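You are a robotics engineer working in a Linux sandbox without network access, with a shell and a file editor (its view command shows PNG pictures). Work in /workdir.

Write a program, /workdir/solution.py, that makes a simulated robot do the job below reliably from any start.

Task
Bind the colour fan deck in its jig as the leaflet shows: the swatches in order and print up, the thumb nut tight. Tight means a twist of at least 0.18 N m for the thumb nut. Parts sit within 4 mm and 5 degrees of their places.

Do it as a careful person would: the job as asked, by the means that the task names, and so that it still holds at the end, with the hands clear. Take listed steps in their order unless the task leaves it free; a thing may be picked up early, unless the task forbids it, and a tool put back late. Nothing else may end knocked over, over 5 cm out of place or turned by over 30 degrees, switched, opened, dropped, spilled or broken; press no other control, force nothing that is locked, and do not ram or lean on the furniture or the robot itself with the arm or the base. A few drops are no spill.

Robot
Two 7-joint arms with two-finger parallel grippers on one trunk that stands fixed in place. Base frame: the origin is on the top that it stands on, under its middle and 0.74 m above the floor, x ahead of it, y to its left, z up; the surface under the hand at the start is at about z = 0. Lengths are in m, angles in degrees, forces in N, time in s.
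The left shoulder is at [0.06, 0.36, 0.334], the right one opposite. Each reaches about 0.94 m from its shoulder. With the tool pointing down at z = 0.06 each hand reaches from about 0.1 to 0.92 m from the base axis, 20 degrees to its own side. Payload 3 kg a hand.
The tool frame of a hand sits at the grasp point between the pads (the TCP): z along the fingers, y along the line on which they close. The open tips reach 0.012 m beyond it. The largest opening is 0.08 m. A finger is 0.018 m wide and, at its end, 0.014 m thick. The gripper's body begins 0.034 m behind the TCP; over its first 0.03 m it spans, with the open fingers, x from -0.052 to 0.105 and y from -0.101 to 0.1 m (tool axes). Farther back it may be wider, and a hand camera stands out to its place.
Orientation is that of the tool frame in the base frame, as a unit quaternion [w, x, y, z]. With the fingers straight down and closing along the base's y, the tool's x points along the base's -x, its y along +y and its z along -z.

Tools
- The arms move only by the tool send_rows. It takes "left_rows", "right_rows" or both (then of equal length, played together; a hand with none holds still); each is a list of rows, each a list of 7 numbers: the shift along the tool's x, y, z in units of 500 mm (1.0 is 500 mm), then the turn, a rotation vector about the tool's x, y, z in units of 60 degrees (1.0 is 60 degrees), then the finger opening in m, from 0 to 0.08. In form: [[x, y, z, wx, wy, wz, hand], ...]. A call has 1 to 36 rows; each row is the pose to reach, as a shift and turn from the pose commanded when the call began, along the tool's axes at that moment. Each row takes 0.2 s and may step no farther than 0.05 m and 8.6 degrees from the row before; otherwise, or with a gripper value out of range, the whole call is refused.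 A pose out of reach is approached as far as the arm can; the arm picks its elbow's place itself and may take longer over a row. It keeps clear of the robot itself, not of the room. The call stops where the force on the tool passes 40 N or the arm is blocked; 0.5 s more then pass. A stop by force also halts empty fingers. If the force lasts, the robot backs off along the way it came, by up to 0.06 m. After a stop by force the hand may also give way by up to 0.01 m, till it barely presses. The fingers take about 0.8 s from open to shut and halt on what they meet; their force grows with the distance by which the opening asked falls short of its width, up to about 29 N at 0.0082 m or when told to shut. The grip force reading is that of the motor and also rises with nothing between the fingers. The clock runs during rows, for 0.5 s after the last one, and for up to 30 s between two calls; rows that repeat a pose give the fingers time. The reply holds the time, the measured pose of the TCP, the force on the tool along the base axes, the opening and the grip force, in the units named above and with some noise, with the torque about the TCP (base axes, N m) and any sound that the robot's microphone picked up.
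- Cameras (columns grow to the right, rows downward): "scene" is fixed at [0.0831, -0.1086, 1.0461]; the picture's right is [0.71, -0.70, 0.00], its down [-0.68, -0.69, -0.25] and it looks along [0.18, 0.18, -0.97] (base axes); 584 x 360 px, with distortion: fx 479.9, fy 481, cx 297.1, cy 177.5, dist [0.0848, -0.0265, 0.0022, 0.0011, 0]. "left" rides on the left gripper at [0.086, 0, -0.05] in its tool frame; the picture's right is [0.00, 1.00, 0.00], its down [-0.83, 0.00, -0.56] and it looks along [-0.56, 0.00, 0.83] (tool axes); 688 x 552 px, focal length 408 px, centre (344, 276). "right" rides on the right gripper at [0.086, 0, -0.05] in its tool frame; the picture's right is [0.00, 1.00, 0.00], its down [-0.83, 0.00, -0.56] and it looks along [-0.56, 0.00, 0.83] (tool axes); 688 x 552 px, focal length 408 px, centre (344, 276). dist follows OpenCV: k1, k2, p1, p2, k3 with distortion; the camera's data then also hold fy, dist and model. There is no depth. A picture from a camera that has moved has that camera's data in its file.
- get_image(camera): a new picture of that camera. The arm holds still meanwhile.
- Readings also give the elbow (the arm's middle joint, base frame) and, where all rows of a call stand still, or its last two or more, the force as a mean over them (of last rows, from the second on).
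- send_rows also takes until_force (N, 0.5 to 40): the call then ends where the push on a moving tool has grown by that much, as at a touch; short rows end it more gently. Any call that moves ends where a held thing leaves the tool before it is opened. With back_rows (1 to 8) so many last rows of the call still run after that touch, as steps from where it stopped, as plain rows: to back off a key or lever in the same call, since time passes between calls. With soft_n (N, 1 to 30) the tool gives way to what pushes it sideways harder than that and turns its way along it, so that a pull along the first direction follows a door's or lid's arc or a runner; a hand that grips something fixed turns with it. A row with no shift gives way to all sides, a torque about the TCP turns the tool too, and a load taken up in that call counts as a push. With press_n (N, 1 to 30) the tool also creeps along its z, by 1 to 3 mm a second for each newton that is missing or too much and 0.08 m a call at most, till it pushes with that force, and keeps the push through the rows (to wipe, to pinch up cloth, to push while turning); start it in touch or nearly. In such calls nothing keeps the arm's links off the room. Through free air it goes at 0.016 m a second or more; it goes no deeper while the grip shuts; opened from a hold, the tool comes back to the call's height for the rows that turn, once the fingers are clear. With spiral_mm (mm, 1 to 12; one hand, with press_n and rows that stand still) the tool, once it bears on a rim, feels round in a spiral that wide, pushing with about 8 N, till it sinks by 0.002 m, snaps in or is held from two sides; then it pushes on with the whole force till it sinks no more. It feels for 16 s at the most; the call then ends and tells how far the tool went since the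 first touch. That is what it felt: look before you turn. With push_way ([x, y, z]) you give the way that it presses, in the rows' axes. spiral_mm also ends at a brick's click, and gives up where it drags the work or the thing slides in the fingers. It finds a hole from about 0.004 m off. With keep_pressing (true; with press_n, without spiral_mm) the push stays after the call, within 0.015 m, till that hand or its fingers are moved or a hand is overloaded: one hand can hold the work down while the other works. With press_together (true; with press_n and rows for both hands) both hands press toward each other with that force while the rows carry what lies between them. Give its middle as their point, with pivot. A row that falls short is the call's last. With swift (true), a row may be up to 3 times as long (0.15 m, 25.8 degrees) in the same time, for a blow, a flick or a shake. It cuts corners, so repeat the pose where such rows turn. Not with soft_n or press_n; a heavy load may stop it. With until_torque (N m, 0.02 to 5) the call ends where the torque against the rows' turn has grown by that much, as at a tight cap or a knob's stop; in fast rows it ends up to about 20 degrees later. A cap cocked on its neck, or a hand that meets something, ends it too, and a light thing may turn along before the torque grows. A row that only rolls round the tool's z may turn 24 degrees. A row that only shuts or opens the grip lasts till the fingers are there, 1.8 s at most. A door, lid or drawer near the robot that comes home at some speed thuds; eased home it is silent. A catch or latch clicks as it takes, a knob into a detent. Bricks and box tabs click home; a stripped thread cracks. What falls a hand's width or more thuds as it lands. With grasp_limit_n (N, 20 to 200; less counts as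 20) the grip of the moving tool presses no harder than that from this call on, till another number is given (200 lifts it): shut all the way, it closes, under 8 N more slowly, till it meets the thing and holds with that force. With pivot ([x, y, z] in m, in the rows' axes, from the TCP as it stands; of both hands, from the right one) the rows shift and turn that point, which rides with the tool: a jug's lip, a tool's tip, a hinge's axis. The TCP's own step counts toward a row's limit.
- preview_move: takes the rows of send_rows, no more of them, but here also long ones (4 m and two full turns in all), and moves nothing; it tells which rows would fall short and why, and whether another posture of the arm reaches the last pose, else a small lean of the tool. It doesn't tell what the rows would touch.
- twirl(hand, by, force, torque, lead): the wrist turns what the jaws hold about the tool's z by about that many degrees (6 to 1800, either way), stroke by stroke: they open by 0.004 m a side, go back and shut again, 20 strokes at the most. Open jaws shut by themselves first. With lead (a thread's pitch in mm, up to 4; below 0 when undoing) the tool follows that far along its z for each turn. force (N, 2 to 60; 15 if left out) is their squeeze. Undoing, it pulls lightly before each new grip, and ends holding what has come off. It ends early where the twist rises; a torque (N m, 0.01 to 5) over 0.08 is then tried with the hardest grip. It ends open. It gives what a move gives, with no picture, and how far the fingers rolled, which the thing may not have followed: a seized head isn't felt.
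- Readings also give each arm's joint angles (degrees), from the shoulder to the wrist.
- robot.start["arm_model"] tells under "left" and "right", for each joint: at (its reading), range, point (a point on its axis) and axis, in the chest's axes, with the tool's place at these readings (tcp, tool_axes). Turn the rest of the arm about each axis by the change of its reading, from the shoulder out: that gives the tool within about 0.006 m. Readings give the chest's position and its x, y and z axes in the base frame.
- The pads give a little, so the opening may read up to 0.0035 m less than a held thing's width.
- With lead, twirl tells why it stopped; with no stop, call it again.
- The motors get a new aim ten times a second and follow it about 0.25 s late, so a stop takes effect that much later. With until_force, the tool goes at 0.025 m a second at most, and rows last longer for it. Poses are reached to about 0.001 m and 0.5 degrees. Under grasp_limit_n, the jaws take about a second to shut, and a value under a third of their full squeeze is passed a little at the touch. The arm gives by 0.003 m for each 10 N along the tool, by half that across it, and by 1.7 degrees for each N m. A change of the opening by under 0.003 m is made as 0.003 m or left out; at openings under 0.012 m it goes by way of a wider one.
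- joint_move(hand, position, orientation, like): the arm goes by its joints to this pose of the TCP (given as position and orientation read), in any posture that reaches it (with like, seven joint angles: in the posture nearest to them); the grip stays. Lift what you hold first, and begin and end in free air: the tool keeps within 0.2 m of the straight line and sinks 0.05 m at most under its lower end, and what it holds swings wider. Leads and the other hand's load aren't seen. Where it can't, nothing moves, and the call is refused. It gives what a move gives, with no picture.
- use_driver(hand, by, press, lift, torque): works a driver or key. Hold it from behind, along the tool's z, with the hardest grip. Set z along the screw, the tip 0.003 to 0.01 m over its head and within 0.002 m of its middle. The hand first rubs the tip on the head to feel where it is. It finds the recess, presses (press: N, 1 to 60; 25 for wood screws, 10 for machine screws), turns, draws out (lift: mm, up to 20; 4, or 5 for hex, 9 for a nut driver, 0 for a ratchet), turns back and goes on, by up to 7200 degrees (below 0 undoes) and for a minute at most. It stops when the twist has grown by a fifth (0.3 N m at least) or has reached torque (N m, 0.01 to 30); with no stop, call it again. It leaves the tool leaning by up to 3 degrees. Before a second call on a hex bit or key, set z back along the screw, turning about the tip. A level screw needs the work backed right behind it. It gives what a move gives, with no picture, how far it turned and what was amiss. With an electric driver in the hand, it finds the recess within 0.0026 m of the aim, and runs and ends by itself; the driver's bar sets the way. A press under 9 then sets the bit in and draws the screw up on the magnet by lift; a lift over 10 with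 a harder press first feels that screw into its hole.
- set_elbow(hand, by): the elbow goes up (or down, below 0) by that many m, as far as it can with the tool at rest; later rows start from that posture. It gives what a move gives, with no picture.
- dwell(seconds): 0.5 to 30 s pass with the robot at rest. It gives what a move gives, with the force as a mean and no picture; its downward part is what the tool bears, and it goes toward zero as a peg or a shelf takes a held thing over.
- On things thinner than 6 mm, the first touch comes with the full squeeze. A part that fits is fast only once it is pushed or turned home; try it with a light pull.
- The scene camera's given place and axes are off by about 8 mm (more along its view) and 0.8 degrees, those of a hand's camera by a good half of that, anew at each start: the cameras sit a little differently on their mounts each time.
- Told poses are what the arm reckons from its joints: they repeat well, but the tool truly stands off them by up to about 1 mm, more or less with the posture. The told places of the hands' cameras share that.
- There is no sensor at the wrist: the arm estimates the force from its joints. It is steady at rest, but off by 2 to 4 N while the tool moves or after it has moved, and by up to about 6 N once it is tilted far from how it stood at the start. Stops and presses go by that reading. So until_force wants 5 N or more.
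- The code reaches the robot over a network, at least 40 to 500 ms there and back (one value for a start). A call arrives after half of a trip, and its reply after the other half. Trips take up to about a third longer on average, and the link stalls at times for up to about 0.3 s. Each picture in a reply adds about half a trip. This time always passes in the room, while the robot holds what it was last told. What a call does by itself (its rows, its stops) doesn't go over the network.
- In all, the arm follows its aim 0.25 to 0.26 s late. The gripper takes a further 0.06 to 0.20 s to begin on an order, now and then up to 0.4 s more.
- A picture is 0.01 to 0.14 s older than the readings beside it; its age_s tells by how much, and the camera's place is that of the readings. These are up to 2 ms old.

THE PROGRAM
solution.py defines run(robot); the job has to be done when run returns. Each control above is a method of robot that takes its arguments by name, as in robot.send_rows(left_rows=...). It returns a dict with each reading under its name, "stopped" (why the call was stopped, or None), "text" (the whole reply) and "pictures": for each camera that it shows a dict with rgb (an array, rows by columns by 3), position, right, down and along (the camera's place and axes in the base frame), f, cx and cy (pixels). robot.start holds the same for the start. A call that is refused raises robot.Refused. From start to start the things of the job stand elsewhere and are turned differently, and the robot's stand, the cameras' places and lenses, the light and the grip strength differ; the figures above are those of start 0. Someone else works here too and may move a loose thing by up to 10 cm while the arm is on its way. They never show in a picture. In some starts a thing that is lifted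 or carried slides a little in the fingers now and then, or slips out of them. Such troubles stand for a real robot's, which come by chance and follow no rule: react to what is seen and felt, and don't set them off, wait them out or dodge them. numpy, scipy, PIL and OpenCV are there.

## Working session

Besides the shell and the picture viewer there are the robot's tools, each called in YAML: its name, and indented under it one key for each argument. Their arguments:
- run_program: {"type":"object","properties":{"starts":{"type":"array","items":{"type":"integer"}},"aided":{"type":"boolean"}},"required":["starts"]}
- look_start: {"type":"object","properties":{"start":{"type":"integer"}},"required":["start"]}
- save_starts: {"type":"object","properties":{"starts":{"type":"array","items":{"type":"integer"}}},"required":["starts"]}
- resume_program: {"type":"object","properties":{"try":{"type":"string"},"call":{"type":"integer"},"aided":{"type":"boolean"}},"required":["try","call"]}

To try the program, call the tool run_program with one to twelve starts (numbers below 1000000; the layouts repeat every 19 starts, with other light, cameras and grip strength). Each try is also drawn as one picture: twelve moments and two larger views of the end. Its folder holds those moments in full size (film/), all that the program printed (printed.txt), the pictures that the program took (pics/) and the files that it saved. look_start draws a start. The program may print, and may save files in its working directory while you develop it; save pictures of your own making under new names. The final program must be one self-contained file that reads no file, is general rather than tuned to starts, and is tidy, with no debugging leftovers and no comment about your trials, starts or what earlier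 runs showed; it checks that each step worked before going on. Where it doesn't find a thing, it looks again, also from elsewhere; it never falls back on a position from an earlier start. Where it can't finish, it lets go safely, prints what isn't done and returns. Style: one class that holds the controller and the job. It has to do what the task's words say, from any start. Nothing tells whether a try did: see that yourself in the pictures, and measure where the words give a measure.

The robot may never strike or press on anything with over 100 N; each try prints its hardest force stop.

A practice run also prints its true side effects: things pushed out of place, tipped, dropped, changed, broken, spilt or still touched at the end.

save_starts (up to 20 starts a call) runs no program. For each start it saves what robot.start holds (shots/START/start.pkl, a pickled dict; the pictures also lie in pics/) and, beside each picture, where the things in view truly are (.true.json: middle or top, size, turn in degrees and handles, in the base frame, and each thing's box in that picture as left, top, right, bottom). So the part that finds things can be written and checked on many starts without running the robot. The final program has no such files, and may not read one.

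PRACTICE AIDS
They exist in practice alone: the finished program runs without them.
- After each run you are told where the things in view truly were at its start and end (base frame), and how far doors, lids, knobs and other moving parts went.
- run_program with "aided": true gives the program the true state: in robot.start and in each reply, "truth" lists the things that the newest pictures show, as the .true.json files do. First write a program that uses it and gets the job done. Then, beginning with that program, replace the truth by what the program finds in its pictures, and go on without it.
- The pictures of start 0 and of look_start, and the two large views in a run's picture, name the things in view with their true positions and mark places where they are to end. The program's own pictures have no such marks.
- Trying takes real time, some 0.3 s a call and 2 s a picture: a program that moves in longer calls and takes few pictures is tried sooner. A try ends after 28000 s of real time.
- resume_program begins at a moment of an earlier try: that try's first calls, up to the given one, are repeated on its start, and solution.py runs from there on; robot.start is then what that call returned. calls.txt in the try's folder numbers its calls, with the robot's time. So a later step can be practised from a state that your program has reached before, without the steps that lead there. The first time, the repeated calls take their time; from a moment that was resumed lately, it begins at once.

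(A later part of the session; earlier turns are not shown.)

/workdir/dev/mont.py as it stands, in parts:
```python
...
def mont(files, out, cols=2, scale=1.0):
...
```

run_program:
  starts: [0,1,2,3,4,5,6,7,8,9]
  aided: true

```text
start 0: the program ran to its end; ended at 21 s after 15 calls; force stops 0; side effects: none; picture: runs/004_start0/film.png
truly, at the start (base frame, m): back cover middle [0.391, 0.036, 0.044], turned -124.0 degrees; purple swatch middle [0.363, 0.155, 0.016], turned -89.0 degrees; blue swatch middle [0.297, -0.227, 0.016], turned -84.0 degrees; teal swatch middle [0.202, 0.227, 0.016], turned 91.0 degrees; green swatch middle [0.456, -0.209, 0.016], turned -84.0 degrees; yellow swatch middle [0.205, 0.077, 0.016], turned -89.0 degrees; orange swatch middle [0.362, 0.23, 0.016], turned -89.0 degrees; red swatch middle [0.305, -0.301, 0.016], turned 96.0 degrees; pink swatch middle [0.203, 0.152, 0.016], turned -89.0 degrees; front cover middle [0.448, -0.135, 0.016], turned -84.0 degrees; spacer collar middle [0.332, 0.31, 0.005], turned -29.0 degrees; thumb nut middle [0.464, -0.284, 0.012], turned 96.0 degrees; leaflet middle [0.638, -0.011, 0.133], turned -91.0 degrees; ribbed drying board middle [0.283, 0.153, 0.007], turned -89.0 degrees; ribbed drying board middle [0.376, -0.218, 0.007], turned -84.0 degrees
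truly, at the end (base frame, m): back cover middle [0.391, 0.036, 0.044], turned -124.0 degrees; purple swatch middle [0.363, 0.155, 0.016], turned -89.0 degrees; blue swatch middle [0.297, -0.227, 0.016], turned -84.0 degrees; teal swatch middle [0.202, 0.227, 0.016], turned 91.0 degrees; green swatch middle [0.456, -0.209, 0.016], turned -84.0 degrees; yellow swatch middle [0.205, 0.077, 0.016], turned -89.0 degrees; orange swatch middle [0.362, 0.23, 0.016], turned -89.0 degrees; red swatch middle [0.305, -0.301, 0.016], turned 96.0 degrees; pink swatch middle [0.203, 0.152, 0.016], turned -89.0 degrees; front cover middle [0.448, -0.135, 0.016], turned -84.0 degrees; spacer collar middle [0.332, 0.31, 0.005], turned -29.0 degrees; thumb nut middle [0.464, -0.284, 0.012], turned 96.0 degrees; grey tester pot middle [0.322, -0.555, 0.026], turned -110.0 degrees; blue tester pot middle [0.404, -0.555, 0.026], turned -125.0 degrees; sign arch middle [0.479, -0.47, 0.048], turned -90.0 degrees; red tester pot middle [0.322, -0.473, 0.026], turned -65.0 degrees
left to [0.5    0.3424 0.38  ] err mm [ 0.  -0.1 -0.3] deg [0. 0. 0.] None [0.3, 0.7, -0.9] 0.0799 [2.3, -20.6, 0.0, 133.3, 0.0, 67.2, 2.3] 1.6
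right to [ 0.5    -0.1365  0.38  ] err mm [-0.2  0.1 -0.4] deg [-0.   -0.11  0.  ] None [-0.5, 0.2, 0.6] 0.0799 [19.6, -11.3, 6.9, 124.1, 1.4, 67.1, 25.9] 2.9
left to [0.4432 0.52   0.3703] err mm [-0.1  0.1  1. ] deg [-0.25 -0.12 -0.04] None [-2.0, 0.6, -0.9] 0.0799 [-6.3, -3.6, -10.9, 115.1, -10.2, 101.2, -16.3] 4.7
right to [ 0.4432 -0.34    0.3703] err mm [-0.5 -0.2  1.3] deg [ 0.18 -0.12  0.19] None [1.2, -0.2, -0.2] 0.0799 [9.6, -7.8, -7.0, 119.6, 0.7, 102.3, 2.6] 6.5
right to [ 0.3832 -0.06    0.3703] err mm [ 0.4  0.1 -1.3] deg [-0.29  0.1  -0.15] None [0.7, 0.8, 0.1] 0.0799 [23.4, -2.4, 10.4, 114.8, 18.7, 96.8, 31.2] 8.7
right to [ 0.35 -0.6   0.35] err mm [ 0.1  0.2 -1.1] deg [0.11 0.11 0.  ] None [0.3, 0.7, 0.7] 0.0799 [-2.5, -37.4, -32.8, 145.9, -20.7, 68.3, -21.7] 12.2
left to [0.3832 0.22   0.3703] err mm [ 0.   0.3 -1.5] deg [ 0.08 -0.12 -0.14] None [-2.0, 2.3, -0.1] 0.0799 [8.7, -14.6, 8.0, 127.2, 10.9, 100.3, 14.5] 14.3
left to [0.4932 0.04   0.3703] err mm [ 0.7  0.3 -0.9] deg [ 0.33  0.1  -0.1 ] None [-2.0, 1.5, -2.0] 0.0799 [16.4, 17.0, 15.6, 90.2, 13.2, 102.9, 32.0] 16.3
left to [0.35 0.6  0.35] err mm [-2.2 -1.1 -0.4] deg [-0.23  0.11 -0.  ] None [-1.6, -0.7, -1.0] 0.0799 [-12.8, -34.8, -24.1, 146.5, -14.6, 66.7, -27.0] 20.5

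start 1: the program ran to its end; ended at 22 s after 15 calls; force stops 0; side effects: none; picture: runs/004_start1/film.png
truly, at the start (base frame, m): back cover middle [0.132, -0.098, 0.031], turned -120.0 degrees; purple swatch middle [0.373, 0.059, 0.016], turned -90.0 degrees; blue swatch middle [0.214, -0.32, 0.016], turned -91.0 degrees; teal swatch middle [0.212, 0.133, 0.016], turned 90.0 degrees; green swatch middle [0.374, -0.323, 0.016], turned -91.0 degrees; yellow swatch middle [0.214, -0.017, 0.016], turned -90.0 degrees; orange swatch middle [0.372, 0.134, 0.016], turned -90.0 degrees; red swatch middle [0.213, -0.395, 0.016], turned 89.0 degrees; pink swatch middle [0.213, 0.058, 0.016], turned -90.0 degrees; front cover middle [0.376, -0.248, 0.016], turned -91.0 degrees; thumb nut middle [0.483, -0.401, 0.007], turned 16.0 degrees; leaflet middle [0.566, -0.118, 0.133], turned -91.0 degrees; ribbed drying board middle [0.294, -0.321, 0.007], turned -91.0 degrees; ribbed drying board middle [0.293, 0.058, 0.007], turned -90.0 degrees; orange tester pot middle [0.354, -0.491, 0.026], turned -120.0 degrees; sign arch middle [0.429, -0.57, 0.048], turned -90.0 degrees
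truly, at the end (base frame, m): back cover middle [0.132, -0.098, 0.031], turned -120.0 degrees; purple swatch middle [0.373, 0.059, 0.016], turned -90.0 degrees; blue swatch middle [0.214, -0.32, 0.016], turned -91.0 degrees; teal swatch middle [0.212, 0.133, 0.016], turned 90.0 degrees; green swatch middle [0.374, -0.323, 0.016], turned -91.0 degrees; yellow swatch middle [0.214, -0.017, 0.016], turned -90.0 degrees; orange swatch middle [0.372, 0.134, 0.016], turned -90.0 degrees; red swatch middle [0.213, -0.395, 0.016], turned 89.0 degrees; pink swatch middle [0.213, 0.058, 0.016], turned -90.0 degrees; front cover middle [0.376, -0.248, 0.016], turned -91.0 degrees; thumb nut middle [0.483, -0.401, 0.007], turned 16.0 degrees; sign arch middle [0.429, -0.57, 0.048], turned -90.0 degrees; pink tester pot middle [0.354, -0.573, 0.026], turned -60.0 degrees; blue tester pot middle [0.354, -0.655, 0.026], turned -125.0 degrees; red tester pot middle [0.272, -0.573, 0.026], turned -65.0 degrees; grey tester pot middle [0.272, -0.655, 0.026], turned -110.0 degrees
left to [0.475  0.0994 0.38  ] err mm [0.1 0.4 0. ] deg [0. 0. 0.] None [0.6, -2.5, -2.1] 0.0799 [46.7, -12.2, -13.6, 124.7, -3.1, 67.1, 34.6] 1.0
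right to [ 0.461  -0.2547  0.38  ] err mm [ 0.2  0.1 -0.2] deg [ 0.   -0.11  0.  ] None [0.8, 0.0, -3.3] 0.0799 [5.9, -25.5, 7.8, 137.4, 3.6, 67.9, 11.6] 2.1
left to [0.4432 0.52   0.3703] err mm [-0.4 -0.2  0.2] deg [-0.22  0.1   0.07] None [1.2, 1.2, 2.8] 0.0799 [26.9, -4.7, -43.2, 115.0, -11.7, 101.9, -14.2] 5.0
right to [ 0.4432 -0.34    0.3703] err mm [-0.2 -0.8  0.4] deg [ 0.   -0.12  0.  ] None [0.5, 1.9, 0.8] 0.0799 [1.6, -7.7, 0.5, 119.6, 1.3, 102.1, 2.0] 7.1
right to [ 0.3832 -0.06    0.3703] err mm [-0.6  1.2  0.1] deg [-0.11 -0.12  0.03] None [-1.0, -1.1, -0.9] 0.0799 [16.2, -2.7, 17.6, 114.8, 18.9, 96.9, 30.9] 9.8
right to [ 0.35 -0.6   0.35] err mm [-0.3 -0.6 -0.9] deg [ 0.23  0.34 -0.11] None [-0.6, 0.2, 0.0] 0.0799 [-10.7, -34.6, -25.9, 146.1, -15.7, 67.0, -26.0] 13.5
left to [0.3832 0.22   0.3703] err mm [-0.4  0.  -0.4] deg [ 0.11 -0.01 -0.03] None [-0.2, 2.8, 2.1] 0.0799 [40.6, -15.6, -21.3, 127.3, 6.4, 99.4, 20.9] 15.8
left to [0.4932 0.04   0.3703] err mm [-0.2  0.6 -0.1] deg [ 0.   -0.01  0.  ] None [-1.4, 1.5, 3.5] 0.0799 [46.0, 17.1, -19.1, 89.9, 20.5, 104.9, 25.9] 17.9
left to [0.35 0.6  0.35] err mm [-0.5 -0.1 -0.1] deg [-0.11 -0.11  0.23] None [-0.2, -3.0, -0.4] 0.0799 [16.2, -48.0, -47.0, 144.5, -34.1, 75.3, -9.7] 21.7

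start 2: the program ran to its end; ended at 22 s after 15 calls; force stops 0; side effects: none; picture: runs/004_start2/film.png
truly, at the start (base frame, m): back cover middle [0.226, 0.343, 0.042], turned 24.0 degrees; purple swatch middle [0.385, 0.619, 0.016], turned -74.0 degrees; blue swatch middle [0.273, 0.18, 0.016], turned -90.0 degrees; teal swatch middle [0.21, 0.646, 0.016], turned 106.0 degrees; green swatch middle [0.433, 0.18, 0.016], turned -90.0 degrees; yellow swatch middle [0.252, 0.502, 0.016], turned -74.0 degrees; orange swatch middle [0.364, 0.691, 0.016], turned -74.0 degrees; red swatch middle [0.273, 0.105, 0.016], turned 90.0 degrees; pink swatch middle [0.231, 0.574, 0.016], turned -74.0 degrees; front cover middle [0.433, 0.255, 0.016], turned -90.0 degrees; spacer collar middle [0.216, 0.395, 0.005], turned -92.0 degrees; sign arch middle [0.479, -0.07, 0.048], turned -90.0 degrees; orange tester pot middle [0.404, 0.009, 0.026], turned -120.0 degrees; arch holder middle [0.495, -0.07, 0.011], turned -90.0 degrees; pink tester pot middle [0.404, -0.073, 0.026], turned -60.0 degrees; green tester pot middle [0.322, 0.009, 0.026], turned -105.0 degrees
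truly, at the end (base frame, m): back cover middle [0.226, 0.343, 0.042], turned 24.0 degrees; purple swatch middle [0.385, 0.619, 0.016], turned -74.0 degrees; blue swatch middle [0.273, 0.18, 0.016], turned -90.0 degrees; teal swatch middle [0.21, 0.646, 0.016], turned 106.0 degrees; green swatch middle [0.433, 0.18, 0.016], turned -90.0 degrees; yellow swatch middle [0.252, 0.502, 0.016], turned -74.0 degrees; orange swatch middle [0.364, 0.691, 0.016], turned -74.0 degrees; red swatch middle [0.273, 0.105, 0.016], turned 90.0 degrees; pink swatch middle [0.231, 0.574, 0.016], turned -74.0 degrees; front cover middle [0.433, 0.255, 0.016], turned -90.0 degrees; spacer collar middle [0.216, 0.395, 0.005], turned -92.0 degrees; ribbed drying board middle [0.308, 0.597, 0.007], turned -74.0 degrees; display base middle [0.325, -0.37, 0.013], turned -90.0 degrees; leaflet middle [0.621, 0.356, 0.133], turned -88.0 degrees
left to [0.36   0.5108 0.38  ] err mm [-0.4  0.3  0.6] deg [0. 0. 0.] None [2.0, 0.8, -0.7] 0.08 [-27.3, -40.7, 0.5, 148.6, 0.3, 72.0, -27.0] 1.2
right to [0.5   0.022 0.38 ] err mm [-0.1 -0.4  0.1] deg [0. 0. 0.] None [0.9, 0.3, 0.9] 0.08 [35.3, 4.2, 5.8, 106.1, -0.5, 69.7, 41.3] 2.7
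left to [0.4432 0.52   0.3703] err mm [ 0.6 -0.5 -0.8] deg [ 0.07 -0.23  0.22] None [-0.5, 0.1, 0.9] 0.08 [-26.8, -3.6, 9.2, 115.3, -9.4, 100.8, -16.7] 4.5
right to [ 0.4432 -0.34    0.3703] err mm [0.  0.1 0.6] deg [-0.21  0.1  -0.29] None [-0.8, -1.1, -2.0] 0.08 [16.0, -7.7, -13.1, 119.4, 0.3, 102.4, 3.8] 7.4
right to [ 0.3832 -0.06    0.3703] err mm [-2.  -0.2  0.6] deg [ 0.21 -0.23  0.3 ] None [-0.7, -1.1, -0.4] 0.08 [29.3, -2.9, 4.7, 115.2, 18.5, 96.7, 31.0] 9.8
right to [ 0.35 -0.6   0.35] err mm [ 0.1 -0.1  0.1] deg [0.11 0.11 0.11] None [1.8, 0.7, 0.7] 0.08 [3.8, -40.1, -37.9, 145.4, -24.8, 70.3, -18.1] 13.5
left to [0.3832 0.22   0.3703] err mm [-1.5 -0.3  1.5] deg [ 0.04  0.24 -0.25] None [0.9, -0.3, -0.4] 0.08 [-12.8, -16.5, 27.6, 126.6, 14.1, 102.2, 10.0] 15.7
left to [0.4932 0.04   0.3703] err mm [ 0.3  0.6 -0.3] deg [-0.08  0.1   0.14] None [-0.7, -0.6, 0.1] 0.08 [-1.3, 19.3, 36.4, 90.7, 8.5, 101.6, 36.2] 17.8
left to [0.35 0.6  0.35] err mm [ 0.8  0.4 -0.1] deg [-0.23  0.   -0.34] None [0.8, -1.6, 0.2] 0.08 [-31.7, -31.3, -7.2, 146.4, -3.9, 64.9, -36.5] 21.5

start 3: the program ran to its end; ended at 28 s after 15 calls; force stops 0; side effects: none; picture: runs/004_start3/film.png
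truly, at the start (base frame, m): back cover middle [0.414, -0.187, 0.035], turned 92.0 degrees; purple swatch middle [0.336, 0.077, 0.016], turned -99.0 degrees; blue swatch middle [0.287, -0.316, 0.016], turned -90.0 degrees; teal swatch middle [0.189, 0.175, 0.016], turned 81.0 degrees; green swatch middle [0.447, -0.315, 0.016], turned -90.0 degrees; yellow swatch middle [0.167, 0.027, 0.016], turned -99.0 degrees; orange swatch middle [0.347, 0.151, 0.016], turned -99.0 degrees; red swatch middle [0.288, -0.391, 0.016], turned 90.0 degrees; pink swatch middle [0.178, 0.101, 0.016], turned -99.0 degrees; front cover middle [0.447, -0.24, 0.016], turned -90.0 degrees; spacer collar middle [0.466, -0.045, 0.005], turned -99.0 degrees; thumb nut middle [0.448, -0.39, 0.012], turned 90.0 degrees; leaflet middle [0.623, -0.095, 0.133], turned -90.0 degrees; sign arch middle [0.479, -0.57, 0.048], turned -90.0 degrees; orange tester pot middle [0.404, -0.491, 0.026], turned -120.0 degrees; ribbed drying board middle [0.367, -0.315, 0.007], turned -90.0 degrees
truly, at the end (base frame, m): back cover middle [0.414, -0.187, 0.035], turned 92.0 degrees; purple swatch middle [0.336, 0.077, 0.016], turned -99.0 degrees; blue swatch middle [0.287, -0.316, 0.016], turned -90.0 degrees; teal swatch middle [0.189, 0.175, 0.016], turned 81.0 degrees; green swatch middle [0.447, -0.315, 0.016], turned -90.0 degrees; yellow swatch middle [0.167, 0.027, 0.016], turned -99.0 degrees; orange swatch middle [0.347, 0.151, 0.016], turned -99.0 degrees; red swatch middle [0.288, -0.391, 0.016], turned 90.0 degrees; pink swatch middle [0.178, 0.101, 0.016], turned -99.0 degrees; front cover middle [0.447, -0.24, 0.016], turned -90.0 degrees; spacer collar middle [0.466, -0.045, 0.005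], turned -99.0 degrees; thumb nut middle [0.448, -0.39, 0.012], turned 90.0 degrees; sign arch middle [0.479, -0.57, 0.048], turned -90.0 degrees; red tester pot middle [0.322, -0.573, 0.026], turned -65.0 degrees; grey tester pot middle [0.322, -0.655, 0.026], turned -110.0 degrees; pink tester pot middle [0.404, -0.573, 0.026], turned -60.0 degrees
left to [0.5    0.0977 0.38  ] err mm [ 0.1 -0.2  0.3] deg [0. 0. 0.] None [-2.5, -1.2, -1.7] 0.08 [29.9, -7.9, 0.8, 120.5, 0.1, 67.4, 30.8] 1.6
right to [ 0.5    -0.3532  0.38  ] err mm [-0.3 -0.3  0.3] deg [0. 0. 0.] None [-1.1, -0.4, -0.1] 0.08 [0.4, -20.8, 0.4, 133.4, 0.1, 67.2, 0.7] 3.0
left to [0.4432 0.52   0.3703] err mm [-0.5  0.1 -0. ] deg [ 0.11 -0.01 -0.03] None [-1.2, -1.0, -0.3] 0.08 [7.9, -3.9, -24.7, 115.3, -11.0, 101.3, -15.3] 6.2
right to [ 0.4432 -0.34    0.3703] err mm [-0.8 -0.4  0.5] deg [ 0.11 -0.23 -0.03] None [-3.3, -3.8, -0.5] 0.08 [1.0, -7.8, 1.1, 119.8, 1.5, 102.1, 1.9] 9.1
right to [ 0.3832 -0.06    0.3703] err mm [ 0.1 -0.2 -0.7] deg [-0.19  0.24  0.18] None [-1.1, -3.6, -0.7] 0.08 [15.6, -2.4, 18.0, 114.6, 18.9, 97.2, 30.8] 12.5
right to [ 0.35 -0.6   0.35] err mm [-1.8  0.7 -0.5] deg [ 0.11  0.11 -0.34] None [-1.4, -0.5, -0.3] 0.08 [-11.2, -35.1, -25.5, 146.5, -15.5, 66.8, -26.0] 17.0
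left to [0.3832 0.22   0.3703] err mm [ 0.2  0.2 -0. ] deg [ 0.11 -0.01 -0.03] None [-1.0, 0.9, -1.9] 0.08 [24.9, -14.5, -7.0, 127.1, 8.7, 100.0, 17.6] 19.6
left to [0.4932 0.04   0.3703] err mm [-0.2 -0.3 -0.2] deg [ 0.   -0.01  0.  ] None [-1.4, 3.2, 0.0] 0.08 [30.0, 16.3, -0.3, 90.2, 16.7, 103.6, 29.2] 22.7
left to [0.35 0.6  0.35] err mm [-0.5  0.2 -0.2] deg [-0.23 -0.11 -0.11] None [-2.5, 0.8, 0.4] 0.08 [2.0, -39.5, -36.6, 145.6, -23.6, 69.6, -19.2] 27.2

start 4: the program ran to its end; ended at 22 s after 15 calls; force stops 0; side effects: none; picture: runs/004_start4/film.png
truly, at the start (base frame, m): back cover middle [0.305, 0.037, 0.043], turned 107.0 degrees; purple swatch middle [0.375, 0.161, 0.016], turned -90.0 degrees; blue swatch middle [0.263, -0.228, 0.016], turned -91.0 degrees; teal swatch middle [0.215, 0.236, 0.016], turned 90.0 degrees; green swatch middle [0.423, -0.23, 0.016], turned -91.0 degrees; yellow swatch middle [0.215, 0.086, 0.016], turned -90.0 degrees; orange swatch middle [0.375, 0.236, 0.016], turned -90.0 degrees; red swatch middle [0.261, -0.303, 0.016], turned 89.0 degrees; pink swatch middle [0.215, 0.161, 0.016], turned -90.0 degrees; front cover middle [0.424, -0.155, 0.016], turned -91.0 degrees; spacer collar middle [0.454, 0.344, 0.005], turned 0.0 degrees; thumb nut middle [0.544, -0.266, 0.007], turned -44.0 degrees; leaflet middle [0.618, -0.009, 0.133], turned -89.0 degrees; ribbed drying board middle [0.295, 0.161, 0.007], turned -90.0 degrees; ribbed drying board middle [0.343, -0.229, 0.007], turned -91.0 degrees
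truly, at the end (base frame, m): back cover middle [0.305, 0.037, 0.043], turned 107.0 degrees; purple swatch middle [0.375, 0.161, 0.016], turned -90.0 degrees; blue swatch middle [0.263, -0.228, 0.016], turned -91.0 degrees; teal swatch middle [0.215, 0.236, 0.016], turned 90.0 degrees; green swatch middle [0.423, -0.23, 0.016], turned -91.0 degrees; yellow swatch middle [0.215, 0.086, 0.016], turned -90.0 degrees; orange swatch middle [0.375, 0.236, 0.016], turned -90.0 degrees; red swatch middle [0.261, -0.303, 0.016], turned 89.0 degrees; pink swatch middle [0.215, 0.161, 0.016], turned -90.0 degrees; front cover middle [0.424, -0.155, 0.016], turned -91.0 degrees; spacer collar middle [0.454, 0.344, 0.005], turned 0.0 degrees; thumb nut middle [0.544, -0.266, 0.007], turned -44.0 degrees; grey tester pot middle [0.322, -0.555, 0.026], turned -110.0 degrees; blue tester pot middle [0.404, -0.555, 0.026], turned -125.0 degrees; sign arch middle [0.479, -0.47, 0.048], turned -90.0 degrees; red tester pot middle [0.322, -0.473, 0.026], turned -65.0 degrees
left to [0.4707 0.3208 0.38  ] err mm [-0.2 -0.3  0.2] deg [0. 0. 0.] None [-0.7, -0.2, 0.0] 0.08 [3.4, -25.7, 1.9, 137.7, 0.8, 68.0, 4.8] 1.2
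right to [ 0.4804 -0.0695  0.38  ] err mm [ 0.1 -0.1  0.1] deg [0. 0. 0.] None [-0.2, -0.8, 0.2] 0.08 [66.7, -9.5, -30.4, 120.7, -5.2, 67.6, 38.6] 2.4
left to [0.4432 0.52   0.3703] err mm [ 0.2  0.5 -0. ] deg [-0.07 -0.01 -0.22] None [-0.4, -0.4, 1.2] 0.08 [-6.1, -3.5, -11.1, 115.1, -10.4, 101.2, -16.3] 4.3
right to [ 0.4432 -0.34    0.3703] err mm [-1.  -0.5  0.4] deg [ 0.11 -0.23 -0.03] None [1.4, -0.6, -0.1] 0.08 [54.1, -12.3, -48.5, 119.7, -4.1, 102.3, 9.3] 6.9
right to [ 0.3832 -0.06    0.3703] err mm [ 0.2  0.4 -0.6] deg [0.03 0.35 0.11] None [0.7, -1.2, 0.2] 0.08 [67.4, -2.7, -32.9, 114.7, 17.5, 96.6, 32.3] 9.7
right to [ 0.35 -0.6   0.35] err mm [-0.8 -0.3  1.3] deg [ 0.11 -0.11  0.  ] None [-0.2, 1.0, 0.0] 0.08 [30.5, -61.8, -54.5, 142.6, -45.8, 86.2, 0.8] 13.5
left to [0.3832 0.22   0.3703] err mm [ 0.9 -0.6 -0.3] deg [0.29 0.1  0.15] None [-1.0, 0.6, 0.9] 0.08 [8.9, -14.3, 7.8, 126.8, 10.9, 100.5, 14.9] 15.8
left to [0.4932 0.04   0.3703] err mm [-0.3  0.4 -0. ] deg [-0.22 -0.12  0.07] None [-1.2, 1.7, 1.2] 0.08 [16.4, 16.5, 15.3, 90.7, 13.6, 102.4, 31.7] 18.0
left to [0.35 0.6  0.35] err mm [0.2 0.4 0.4] deg [-0.11  0.   -0.23] None [0.3, -0.2, -0.8] 0.08 [-12.6, -34.4, -24.2, 146.1, -14.5, 66.6, -27.2] 22.0

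start 5: the program ran to its end; ended at 21 s after 15 calls; force stops 0; side effects: none; picture: runs/004_start5/film.png
truly, at the start (base frame, m): back cover middle [0.199, -0.147, 0.035], turned 98.0 degrees; purple swatch middle [0.302, 0.059, 0.016], turned -94.0 degrees; blue swatch middle [0.264, -0.328, 0.016], turned -86.0 degrees; teal swatch middle [0.148, 0.145, 0.016], turned 86.0 degrees; green swatch middle [0.424, -0.317, 0.016], turned -86.0 degrees; yellow swatch middle [0.137, -0.004, 0.016], turned -94.0 degrees; orange swatch middle [0.307, 0.134, 0.016], turned -94.0 degrees; red swatch middle [0.269, -0.403, 0.016], turned 94.0 degrees; pink swatch middle [0.142, 0.071, 0.016], turned -94.0 degrees; front cover middle [0.418, -0.242, 0.016], turned -86.0 degrees; spacer collar middle [0.5, 0.004, 0.005], turned 96.0 degrees; thumb nut middle [0.418, -0.03, 0.007], turned -98.0 degrees; leaflet middle [0.633, -0.195, 0.133], turned -88.0 degrees; sign arch middle [0.479, -0.57, 0.048], turned -90.0 degrees; orange tester pot middle [0.404, -0.491, 0.026], turned -120.0 degrees; ribbed drying board middle [0.344, -0.322, 0.007], turned -86.0 degrees
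truly, at the end (base frame, m): back cover middle [0.199, -0.147, 0.035], turned 98.0 degrees; purple swatch middle [0.302, 0.059, 0.016], turned -94.0 degrees; blue swatch middle [0.264, -0.328, 0.016], turned -86.0 degrees; teal swatch middle [0.148, 0.145, 0.016], turned 86.0 degrees; green swatch middle [0.424, -0.317, 0.016], turned -86.0 degrees; yellow swatch middle [0.137, -0.004, 0.016], turned -94.0 degrees; orange swatch middle [0.307, 0.134, 0.016], turned -94.0 degrees; red swatch middle [0.269, -0.403, 0.016], turned 94.0 degrees; pink swatch middle [0.142, 0.071, 0.016], turned -94.0 degrees; front cover middle [0.418, -0.242, 0.016], turned -86.0 degrees; spacer collar middle [0.5, 0.004, 0.005], turned 96.0 degrees; thumb nut middle [0.418, -0.03, 0.007], turned -98.0 degrees; sign arch middle [0.479, -0.57, 0.048], turned -90.0 degrees; red tester pot middle [0.322, -0.573, 0.026], turned -65.0 degrees; pink tester pot middle [0.404, -0.573, 0.026], turned -60.0 degrees; grey tester pot middle [0.322, -0.655, 0.026], turned -110.0 degrees
left to [0.5    0.1497 0.38  ] err mm [-0.2  0.4 -0.2] deg [0. 0. 0.] None [1.3, -2.1, 0.4] 0.0801 [19.6, -12.4, 5.5, 125.2, 1.3, 67.1, 24.5] 1.2
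right to [ 0.5    -0.3086  0.38  ] err mm [-0.4 -0.1 -0.2] deg [0. 0. 0.] None [1.8, -0.6, -0.5] 0.0801 [4.2, -20.2, 2.2, 132.9, 0.8, 67.2, 5.9] 2.6
left to [0.4432 0.52   0.3703] err mm [-0.3  0.2 -0. ] deg [-0.22 -0.01  0.07] None [-0.5, -0.4, 2.5] 0.0801 [1.1, -3.7, -18.2, 115.1, -10.5, 101.3, -15.7] 5.4
right to [ 0.4432 -0.34    0.3703] err mm [0.5 0.4 0.5] deg [-0.04 -0.01  0.25] None [2.3, 0.9, 0.4] 0.0801 [2.8, -7.5, -0.4, 119.4, 1.1, 102.3, 2.1] 7.4
right to [ 0.3832 -0.06    0.3703] err mm [ 0.9  0.3 -0. ] deg [ 0.04 -0.01 -0.25] None [3.6, -0.1, 0.3] 0.0801 [17.2, -2.5, 16.4, 114.7, 19.0, 96.9, 31.0] 9.8
right to [ 0.35 -0.6   0.35] err mm [-0.2 -0.8 -0.6] deg [ 0.11  0.23 -0.11] None [1.9, 0.0, -1.6] 0.0801 [-9.8, -35.0, -26.7, 146.1, -16.2, 67.0, -25.5] 13.5
left to [0.3832 0.22   0.3703] err mm [-0.7 -0.6 -0.9] deg [ 0.19 -0.01 -0.18] None [-1.8, 0.2, 2.0] 0.0801 [15.5, -14.5, 1.9, 127.2, 10.0, 100.1, 15.9] 15.7
left to [0.4932 0.04   0.3703] err mm [ 0.6  1.1 -0.6] deg [ 0.19 -0.01 -0.18] None [-0.9, 0.9, 2.1] 0.0801 [21.9, 16.5, 8.9, 90.3, 14.6, 103.1, 30.7] 17.7
left to [0.35 0.6  0.35] err mm [-3.  -0.5 -0.9] deg [-0.    0.    0.34] None [-0.1, -1.3, 2.8] 0.0801 [-5.6, -37.1, -30.4, 146.5, -19.2, 67.8, -22.8] 21.2

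start 6: the program ran to its end; ended at 25 s after 15 calls; force stops 0; side effects: none; picture: runs/004_start6/film.png
truly, at the start (base frame, m): back cover middle [0.243, -0.081, 0.045], turned -81.0 degrees; purple swatch middle [0.403, 0.278, 0.016], turned -72.0 degrees; blue swatch middle [0.273, -0.17, 0.016], turned -90.0 degrees; teal swatch middle [0.227, 0.299, 0.016], turned 108.0 degrees; green swatch middle [0.433, -0.17, 0.016], turned -90.0 degrees; yellow swatch middle [0.275, 0.156, 0.016], turned -72.0 degrees; orange swatch middle [0.379, 0.349, 0.016], turned -72.0 degrees; red swatch middle [0.273, -0.245, 0.016], turned 90.0 degrees; pink swatch middle [0.251, 0.228, 0.016], turned -72.0 degrees; front cover middle [0.433, -0.095, 0.016], turned -90.0 degrees; spacer collar middle [0.512, 0.0, 0.005], turned 147.0 degrees; thumb nut middle [0.138, -0.215, 0.007], turned -45.0 degrees; leaflet middle [0.639, 0.02, 0.133], turned -90.0 degrees; ribbed drying board middle [0.327, 0.253, 0.007], turned -72.0 degrees; ribbed drying board middle [0.353, -0.17, 0.007], turned -90.0 degrees
truly, at the end (base frame, m): back cover middle [0.243, -0.081, 0.045], turned -81.0 degrees; purple swatch middle [0.403, 0.278, 0.016], turned -72.0 degrees; blue swatch middle [0.273, -0.17, 0.016], turned -90.0 degrees; teal swatch middle [0.227, 0.299, 0.016], turned 108.0 degrees; green swatch middle [0.433, -0.17, 0.016], turned -90.0 degrees; yellow swatch middle [0.275, 0.156, 0.016], turned -72.0 degrees; orange swatch middle [0.379, 0.349, 0.016], turned -72.0 degrees; red swatch middle [0.273, -0.245, 0.016], turned 90.0 degrees; pink swatch middle [0.251, 0.228, 0.016], turned -72.0 degrees; front cover middle [0.433, -0.095,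 0.016], turned -90.0 degrees; spacer collar middle [0.512, 0.0, 0.005], turned 147.0 degrees; thumb nut middle [0.138, -0.215, 0.007], turned -45.0 degrees; grey tester pot middle [0.322, -0.505, 0.026], turned -110.0 degrees; blue tester pot middle [0.404, -0.505, 0.026], turned -125.0 degrees; display base middle [0.325, -0.72, 0.013], turned -90.0 degrees; sign arch middle [0.479, -0.42, 0.048], turned -90.0 degrees
left to [0.5    0.4196 0.38  ] err mm [-0.2 -0.2  0.3] deg [ 0.   -0.11  0.  ] None [0.7, -2.8, -0.4] 0.08 [-7.6, -20.1, -0.1, 132.8, 0.0, 67.0, -7.7] 1.3
right to [ 0.5    -0.0604  0.38  ] err mm [0.  0.2 0. ] deg [ 0.   -0.11  0.  ] None [0.2, 0.8, -0.4] 0.08 [26.5, -4.5, 7.6, 116.7, 0.6, 67.7, 33.8] 3.2
left to [0.4432 0.52   0.3703] err mm [0.3 0.4 0.3] deg [ 0.11 -0.01 -0.03] None [-0.5, -1.0, -0.1] 0.08 [-12.4, -3.4, -4.9, 115.1, -10.2, 101.1, -16.3] 5.2
right to [ 0.4432 -0.34    0.3703] err mm [-0.3 -0.8  0.7] deg [ 0.22 -0.01 -0.07] None [-0.3, 3.0, -0.1] 0.08 [12.2, -7.8, -9.6, 119.6, 0.6, 102.2, 3.0] 8.2
right to [ 0.3832 -0.06    0.3703] err mm [ 0.3  0.6 -1.8] deg [-0.25 -0.01 -0.04] None [-2.4, -1.5, 0.7] 0.08 [25.9, -2.3, 8.0, 114.8, 18.5, 96.7, 31.2] 11.2
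right to [ 0.35 -0.6   0.35] err mm [-0.2 -0.5 -0.3] deg [ 0.23  0.   -0.11] None [-0.6, 1.1, -0.3] 0.08 [0.5, -38.6, -35.4, 145.6, -22.6, 69.1, -20.0] 15.4
left to [0.3832 0.22   0.3703] err mm [ 0.8 -0.2  0.5] deg [ 0.   -0.01  0.  ] None [-1.5, -0.2, -0.2] 0.08 [3.2, -14.7, 13.0, 126.8, 11.7, 100.9, 13.6] 17.9
left to [0.4932 0.04   0.3703] err mm [0.2 0.6 0.7] deg [ 0.03 -0.01  0.11] None [-0.5, -0.5, -0.8] 0.08 [11.8, 17.1, 20.8, 90.4, 12.3, 102.5, 32.9] 20.4
left to [0.35 0.6  0.35] err mm [-0.7 -0.4 -2.3] deg [-0.23  0.    0.23] None [-0.2, -0.8, 0.4] 0.08 [-16.8, -33.5, -20.6, 146.6, -12.0, 65.8, -29.1] 24.7

start 7: the program ran to its end; ended at 23 s after 15 calls; force stops 0; side effects: none; picture: runs/004_start7/film.png
truly, at the start (base frame, m): back cover middle [0.464, -0.115, 0.038], turned 125.0 degrees; purple swatch middle [0.404, 0.157, 0.016], turned -82.0 degrees; blue swatch middle [0.296, -0.261, 0.016], turned -93.0 degrees; teal swatch middle [0.235, 0.209, 0.016], turned 98.0 degrees; green swatch middle [0.456, -0.268, 0.016], turned -93.0 degrees; yellow swatch middle [0.256, 0.06, 0.016], turned -82.0 degrees; orange swatch middle [0.394, 0.231, 0.016], turned -82.0 degrees; red swatch middle [0.293, -0.336, 0.016], turned 87.0 degrees; pink swatch middle [0.246, 0.135, 0.016], turned -82.0 degrees; front cover middle [0.46, -0.193, 0.016], turned -93.0 degrees; spacer collar middle [0.437, 0.05, 0.01], turned 142.0 degrees; leaflet middle [0.644, -0.051, 0.133], turned -90.0 degrees; ribbed drying board middle [0.325, 0.146, 0.007], turned -82.0 degrees; ribbed drying board middle [0.376, -0.265, 0.007], turned -93.0 degrees; sign arch middle [0.479, -0.52, 0.048], turned -90.0 degrees; orange tester pot middle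 [0.404, -0.441, 0.026], turned -120.0 degrees
truly, at the end (base frame, m): back cover middle [0.464, -0.115, 0.038], turned 125.0 degrees; purple swatch middle [0.404, 0.157, 0.016], turned -82.0 degrees; blue swatch middle [0.296, -0.261, 0.016], turned -93.0 degrees; teal swatch middle [0.235, 0.209, 0.016], turned 98.0 degrees; green swatch middle [0.456, -0.268, 0.016], turned -93.0 degrees; yellow swatch middle [0.256, 0.06, 0.016], turned -82.0 degrees; orange swatch middle [0.394, 0.231, 0.016], turned -82.0 degrees; red swatch middle [0.293, -0.336, 0.016], turned 87.0 degrees; pink swatch middle [0.246, 0.135, 0.016], turned -82.0 degrees; front cover middle [0.46, -0.193, 0.016], turned -93.0 degrees; spacer collar middle [0.437, 0.05, 0.01], turned 142.0 degrees; thumb nut middle [0.157, -0.261, 0.007], turned 46.0 degrees; sign arch middle [0.479, -0.52, 0.048], turned -90.0 degrees; grey tester pot middle [0.322, -0.605, 0.026], turned -110.0 degrees; blue tester pot middle [0.404, -0.605, 0.026], turned -125.0 degrees; red tester pot middle [0.322, -0.523, 0.026], turned -65.0 degrees
left to [0.5    0.2007 0.38  ] err mm [0.4 0.  0.2] deg [0. 0. 0.] None [1.6, -1.3, 0.9] 0.08 [2.0, -16.4, 16.4, 128.5, 5.0, 67.3, 15.8] 1.4
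right to [ 0.5    -0.1898  0.38  ] err mm [-0.7 -0.1 -0.3] deg [ 0.   -0.11 -0.  ] None [2.3, -0.1, 0.0] 0.08 [12.6, -15.3, 8.0, 128.1, 2.2, 67.0, 19.3] 3.1
left to [0.4432 0.52   0.3703] err mm [-1.   0.7  0.2] deg [-0.19 -0.23  0.18] None [2.0, 0.0, 2.7] 0.08 [-12.7, -3.6, -4.8, 115.3, -9.9, 101.1, -16.4] 5.6
right to [ 0.4432 -0.34    0.3703] err mm [0.7 0.  0.2] deg [-0.21 -0.12 -0.29] None [0.8, 0.7, -0.4] 0.08 [5.4, -7.6, -3.0, 119.5, 1.1, 102.1, 2.8] 7.8
right to [ 0.3832 -0.06    0.3703] err mm [-1.7  0.   1.5] deg [0.18 0.24 0.19] None [-0.7, -0.6, -0.8] 0.08 [19.6, -2.8, 14.1, 114.9, 19.1, 97.2, 30.7] 10.4
right to [ 0.35 -0.6   0.35] err mm [-0.1 -0.6 -0.6] deg [ 0.11 -0.11  0.11] None [1.7, 0.2, -1.1] 0.08 [-6.9, -36.0, -29.2, 146.1, -18.0, 67.3, -24.2] 14.1
left to [0.3832 0.22   0.3703] err mm [-1.4 -0.1 -0.8] deg [ 0.22  0.1  -0.07] None [0.6, -0.3, 1.1] 0.08 [3.0, -15.0, 13.4, 127.2, 11.7, 100.8, 13.6] 16.4
left to [0.4932 0.04   0.3703] err mm [ 0.2 -0.6 -0.7] deg [ 0.11  0.1  -0.03] None [0.9, 0.4, 0.4] 0.08 [11.6, 17.4, 21.2, 90.3, 12.1, 102.5, 33.1] 18.8
left to [0.35 0.6  0.35] err mm [-0.1  1.  -0.6] deg [-0.    0.11  0.11] None [-0.7, -0.2, 1.5] 0.08 [-18.5, -33.0, -19.0, 146.4, -11.3, 65.6, -29.9] 22.7

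start 8: the program ran to its end; ended at 21 s after 15 calls; force stops 0; side effects: none; picture: runs/004_start8/film.png
truly, at the start (base frame, m): back cover middle [0.368, 0.019, 0.042], turned -91.0 degrees; purple swatch middle [0.41, 0.29, 0.016], turned -94.0 degrees; blue swatch middle [0.248, -0.12, 0.016], turned -85.0 degrees; teal swatch middle [0.256, 0.376, 0.016], turned 86.0 degrees; green swatch middle [0.407, -0.105, 0.016], turned -85.0 degrees; yellow swatch middle [0.245, 0.227, 0.016], turned -94.0 degrees; orange swatch middle [0.415, 0.365, 0.016], turned -94.0 degrees; red swatch middle [0.255, -0.195, 0.016], turned 95.0 degrees; pink swatch middle [0.251, 0.302, 0.016], turned -94.0 degrees; front cover middle [0.401, -0.031, 0.016], turned -85.0 degrees; thumb nut middle [0.142, 0.155, 0.007], turned 49.0 degrees; leaflet middle [0.589, 0.07, 0.133], turned -90.0 degrees; ribbed drying board middle [0.33, 0.296, 0.007], turned -94.0 degrees; ribbed drying board middle [0.328, -0.113, 0.007], turned -85.0 degrees
truly, at the end (base frame, m): back cover middle [0.368, 0.019, 0.042], turned -91.0 degrees; purple swatch middle [0.41, 0.29, 0.016], turned -94.0 degrees; blue swatch middle [0.248, -0.12, 0.016], turned -85.0 degrees; teal swatch middle [0.256, 0.376, 0.016], turned 86.0 degrees; green swatch middle [0.407, -0.105, 0.016], turned -85.0 degrees; yellow swatch middle [0.245, 0.227, 0.016], turned -94.0 degrees; orange swatch middle [0.415, 0.365, 0.016], turned -94.0 degrees; red swatch middle [0.255, -0.195, 0.016], turned 95.0 degrees; pink swatch middle [0.251, 0.302, 0.016], turned -94.0 degrees; front cover middle [0.401, -0.031, 0.016], turned -85.0 degrees; thumb nut middle [0.142, 0.155, 0.007], turned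 49.0 degrees; display base middle [0.275, -0.67, 0.013], turned -90.0 degrees; blue tester pot middle [0.354, -0.455, 0.026], turned -125.0 degrees; grey tester pot middle [0.272, -0.455, 0.026], turned -110.0 degrees; leaflet middle [0.589, -0.67, 0.133], turned -90.0 degrees; sign arch middle [0.429, -0.37, 0.048], turned -90.0 degrees
left to [0.4181 0.5252 0.38  ] err mm [-0.2 -0.1 -0.2] deg [0. 0. 0.] None [-0.8, 0.5, 0.1] 0.0799 [-25.3, -29.1, 0.4, 140.5, 0.3, 68.6, -24.9] 1.4
right to [0.5    0.0633 0.38  ] err mm [ 0.1 -0.4  1. ] deg [0. 0. 0.] None [-0.1, 0.1, -0.3] 0.0799 [36.5, 9.3, 8.0, 99.4, -1.4, 71.3, 44.8] 2.6
left to [0.4432 0.52   0.3703] err mm [ 0.3 -0.3 -0.5] deg [-0.03  0.35 -0.11] None [0.1, 0.3, 0.3] 0.0799 [-24.2, -3.3, 6.7, 115.0, -9.7, 101.3, -16.8] 4.3
right to [ 0.4432 -0.34    0.3703] err mm [-0.2 -0.1 -0.1] deg [-0.08 -0.12  0.14] None [-1.1, 0.4, -1.4] 0.0799 [14.6, -7.8, -11.7, 119.6, 0.3, 102.1, 3.4] 7.3
right to [ 0.3832 -0.06    0.3703] err mm [0.7 0.5 1. ] deg [-0.19 -0.12  0.18] None [-0.9, -0.5, -0.4] 0.0799 [28.0, -2.4, 6.0, 114.5, 18.4, 96.9, 31.3] 9.6
right to [ 0.35 -0.6   0.35] err mm [-3.1  0.1 -2.1] deg [ 0.34  0.23 -0.34] None [-2.4, 2.4, 0.8] 0.0799 [2.7, -40.1, -37.3, 145.9, -24.3, 70.0, -18.3] 13.1
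left to [0.3832 0.22   0.3703] err mm [ 0.6 -0.4 -1.5] deg [-0.03 -0.12 -0.11] None [0.6, 0.2, -0.9] 0.0799 [-10.5, -16.0, 25.5, 126.9, 13.8, 101.3, 10.5] 15.4
left to [0.4932 0.04   0.3703] err mm [-0.1  0.8 -0.2] deg [ 0.22 -0.12 -0.07] None [-0.3, 1.3, 0.4] 0.0799 [0.7, 18.8, 34.2, 90.8, 8.9, 101.7, 35.6] 17.3
left to [0.35 0.6  0.35] err mm [-2.  -0.1 -0.6] deg [-0.34  0.23 -0.  ] None [0.7, -0.3, 1.2] 0.0799 [-29.5, -31.9, -9.3, 146.7, -5.2, 65.2, -35.2] 20.9

start 9: the program ran to its end; ended at 25 s after 15 calls; force stops 0; side effects: none; picture: runs/004_start9/film.png
truly, at the start (base frame, m): back cover middle [0.178, -0.243, 0.039], turned -47.0 degrees; purple swatch middle [0.459, 0.082, 0.016], turned -96.0 degrees; blue swatch middle [0.254, -0.322, 0.016], turned -90.0 degrees; teal swatch middle [0.307, 0.173, 0.016], turned 84.0 degrees; green swatch middle [0.414, -0.323, 0.016], turned -90.0 degrees; yellow swatch middle [0.292, 0.024, 0.016], turned -96.0 degrees; orange swatch middle [0.466, 0.157, 0.016], turned -96.0 degrees; red swatch middle [0.254, -0.397, 0.016], turned 90.0 degrees; pink swatch middle [0.3, 0.098, 0.016], turned -96.0 degrees; front cover middle [0.415, -0.248, 0.016], turned -90.0 degrees; spacer collar middle [0.196, 0.109, 0.005], turned -31.0 degrees; thumb nut middle [0.346, -0.192, 0.007], turned -120.0 degrees; leaflet middle [0.639, -0.13, 0.133], turned -90.0 degrees; ribbed drying board middle [0.334, -0.322, 0.007], turned -90.0 degrees; orange tester pot middle [0.404, -0.491, 0.026], turned -120.0 degrees; sign arch middle [0.479, -0.57, 0.048], turned -90.0 degrees
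truly, at the end (base frame, m): back cover middle [0.178, -0.243, 0.039], turned -47.0 degrees; purple swatch middle [0.459, 0.082, 0.016], turned -96.0 degrees; blue swatch middle [0.254, -0.322, 0.016], turned -90.0 degrees; teal swatch middle [0.307, 0.173, 0.016], turned 84.0 degrees; green swatch middle [0.414, -0.323, 0.016], turned -90.0 degrees; yellow swatch middle [0.292, 0.024, 0.016], turned -96.0 degrees; orange swatch middle [0.466, 0.157, 0.016], turned -96.0 degrees; red swatch middle [0.254, -0.397, 0.016], turned 90.0 degrees; pink swatch middle [0.3, 0.098, 0.016], turned -96.0 degrees; front cover middle [0.415, -0.248, 0.016], turned -90.0 degrees; spacer collar middle [0.196, 0.109, 0.005], turned -31.0 degrees; thumb nut middle [0.346, -0.192, 0.007], turned -120.0 degrees; sign arch middle [0.479, -0.57, 0.048], turned -90.0 degrees; red tester pot middle [0.322, -0.573, 0.026], turned -65.0 degrees; pink tester pot middle [0.404, -0.573, 0.026], turned -60.0 degrees; grey tester pot middle [0.322, -0.655, 0.026], turned -110.0 degrees
left to [0.5  0.18 0.38] err mm [ 0.1 -0.5 -0.3] deg [-0.   -0.11  0.  ] None [1.3, 1.6, 0.9] 0.0802 [14.5, -14.4, 7.2, 127.3, 2.0, 67.0, 20.7] 1.7
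right to [ 0.5    -0.3045  0.38  ] err mm [-0.2  0.  -0.1] deg [0. 0. 0.] None [0.4, 0.5, -0.3] 0.0802 [2.6, -20.1, 4.1, 132.8, 1.5, 67.3, 5.8] 3.3
left to [0.4432 0.52   0.3703] err mm [-0.3  0.7  1.5] deg [-0.08 -0.26  0.14] None [-1.9, 3.5, 1.1] 0.0802 [-2.3, -3.8, -15.0, 115.1, -10.3, 101.2, -15.8] 6.0
right to [ 0.4432 -0.34    0.3703] err mm [-0.6 -0.3  0.1] deg [-0.03 -0.12 -0.11] None [-0.3, -1.0, -0.4] 0.0802 [0.9, -7.7, 1.3, 119.7, 1.3, 102.1, 2.1] 8.4
right to [ 0.3832 -0.06    0.3703] err mm [-0.2 -0.2  0.5] deg [-0.11  0.24  0.03] None [-0.5, -0.8, 0.0] 0.0802 [15.5, -2.6, 18.2, 114.7, 19.0, 97.2, 30.8] 11.5
right to [ 0.35 -0.6   0.35] err mm [-0.3  0.  -1.8] deg [ 0.34 -0.11  0.23] None [-0.5, 0.3, 0.0] 0.0802 [-11.1, -34.7, -25.7, 146.4, -15.2, 66.5, -26.7] 15.6
left to [0.3832 0.22   0.3703] err mm [-0.9  0.  -0.8] deg [ 0.29  0.24 -0.21] None [-0.9, 3.7, 2.8] 0.0802 [12.5, -14.4, 4.6, 127.1, 10.3, 100.5, 15.3] 18.0
left to [0.4932 0.04   0.3703] err mm [ 0.  -0.2  0.8] deg [-0.19  0.24  0.18] None [-0.6, 3.4, 3.4] 0.0802 [19.4, 16.6, 11.9, 90.2, 14.5, 103.0, 31.3] 20.5
left to [0.35 0.6  0.35] err mm [ 1.   1.4 -0.7] deg [-0.11 -0.46 -0.11] None [-0.3, 0.7, -0.5] 0.0802 [-8.4, -35.5, -28.1, 146.2, -17.0, 66.5, -25.1] 24.6
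```

```bash
cd /workdir; cat > dev/util.py <<'EOF'
import numpy as np, cv2, pickle, glob
def load(f): return pickle.load(open(f,'rb'))
def ortho(p, x0,x1,y0,y1,res,z=0.015):
    xs=np.arange(x1,x0,-res); ys=np.arange(y1,y0,-res)
    X,Y=np.meshgrid(xs,ys,indexing='ij')
    P=np.stack([X,Y,X*0+z],-1)-p['position']
    d=P@p['along']
    u=(P@p['right']/d*p['f']+p['cx']).astype(np.float32); v=(P@p['down']/d*p['f']+p['cy']).astype(np.float32)
    return cv2.remap(p['rgb'],u,v,cv2.INTER_LINEAR),u,v
EOF
python3 - <<'EOF'
import sys; sys.path.insert(0,'dev')
from util import *; from mont import mont
ims=[]
for s in range(1,10):
    best=None
    for f in sorted(glob.glob(f'runs/004_start{s}/v*over.pkl')):
        im,u,v=ortho(load(f),0.03,0.65,-0.6,0.8,0.0016)
        sc=np.hypot(u-344,v-276); sc[(u<0)|(u>687)|(v<0)|(v>551)]=1e5; sc[(v>405)&((u<190)|(u>490))]+=1e4
        if best is None: best=sc; out=im
        else: m=sc<best; out[m]=im[m]; best[m]=sc[m]
    out=out[...,::-1].copy(); cv2.putText(out,str(s),(5,25),0,1,(0,255,255),2); ims.append(out)
mont(ims,'/tmp/a.png',2)
EOF
```

```text
(no output)
```

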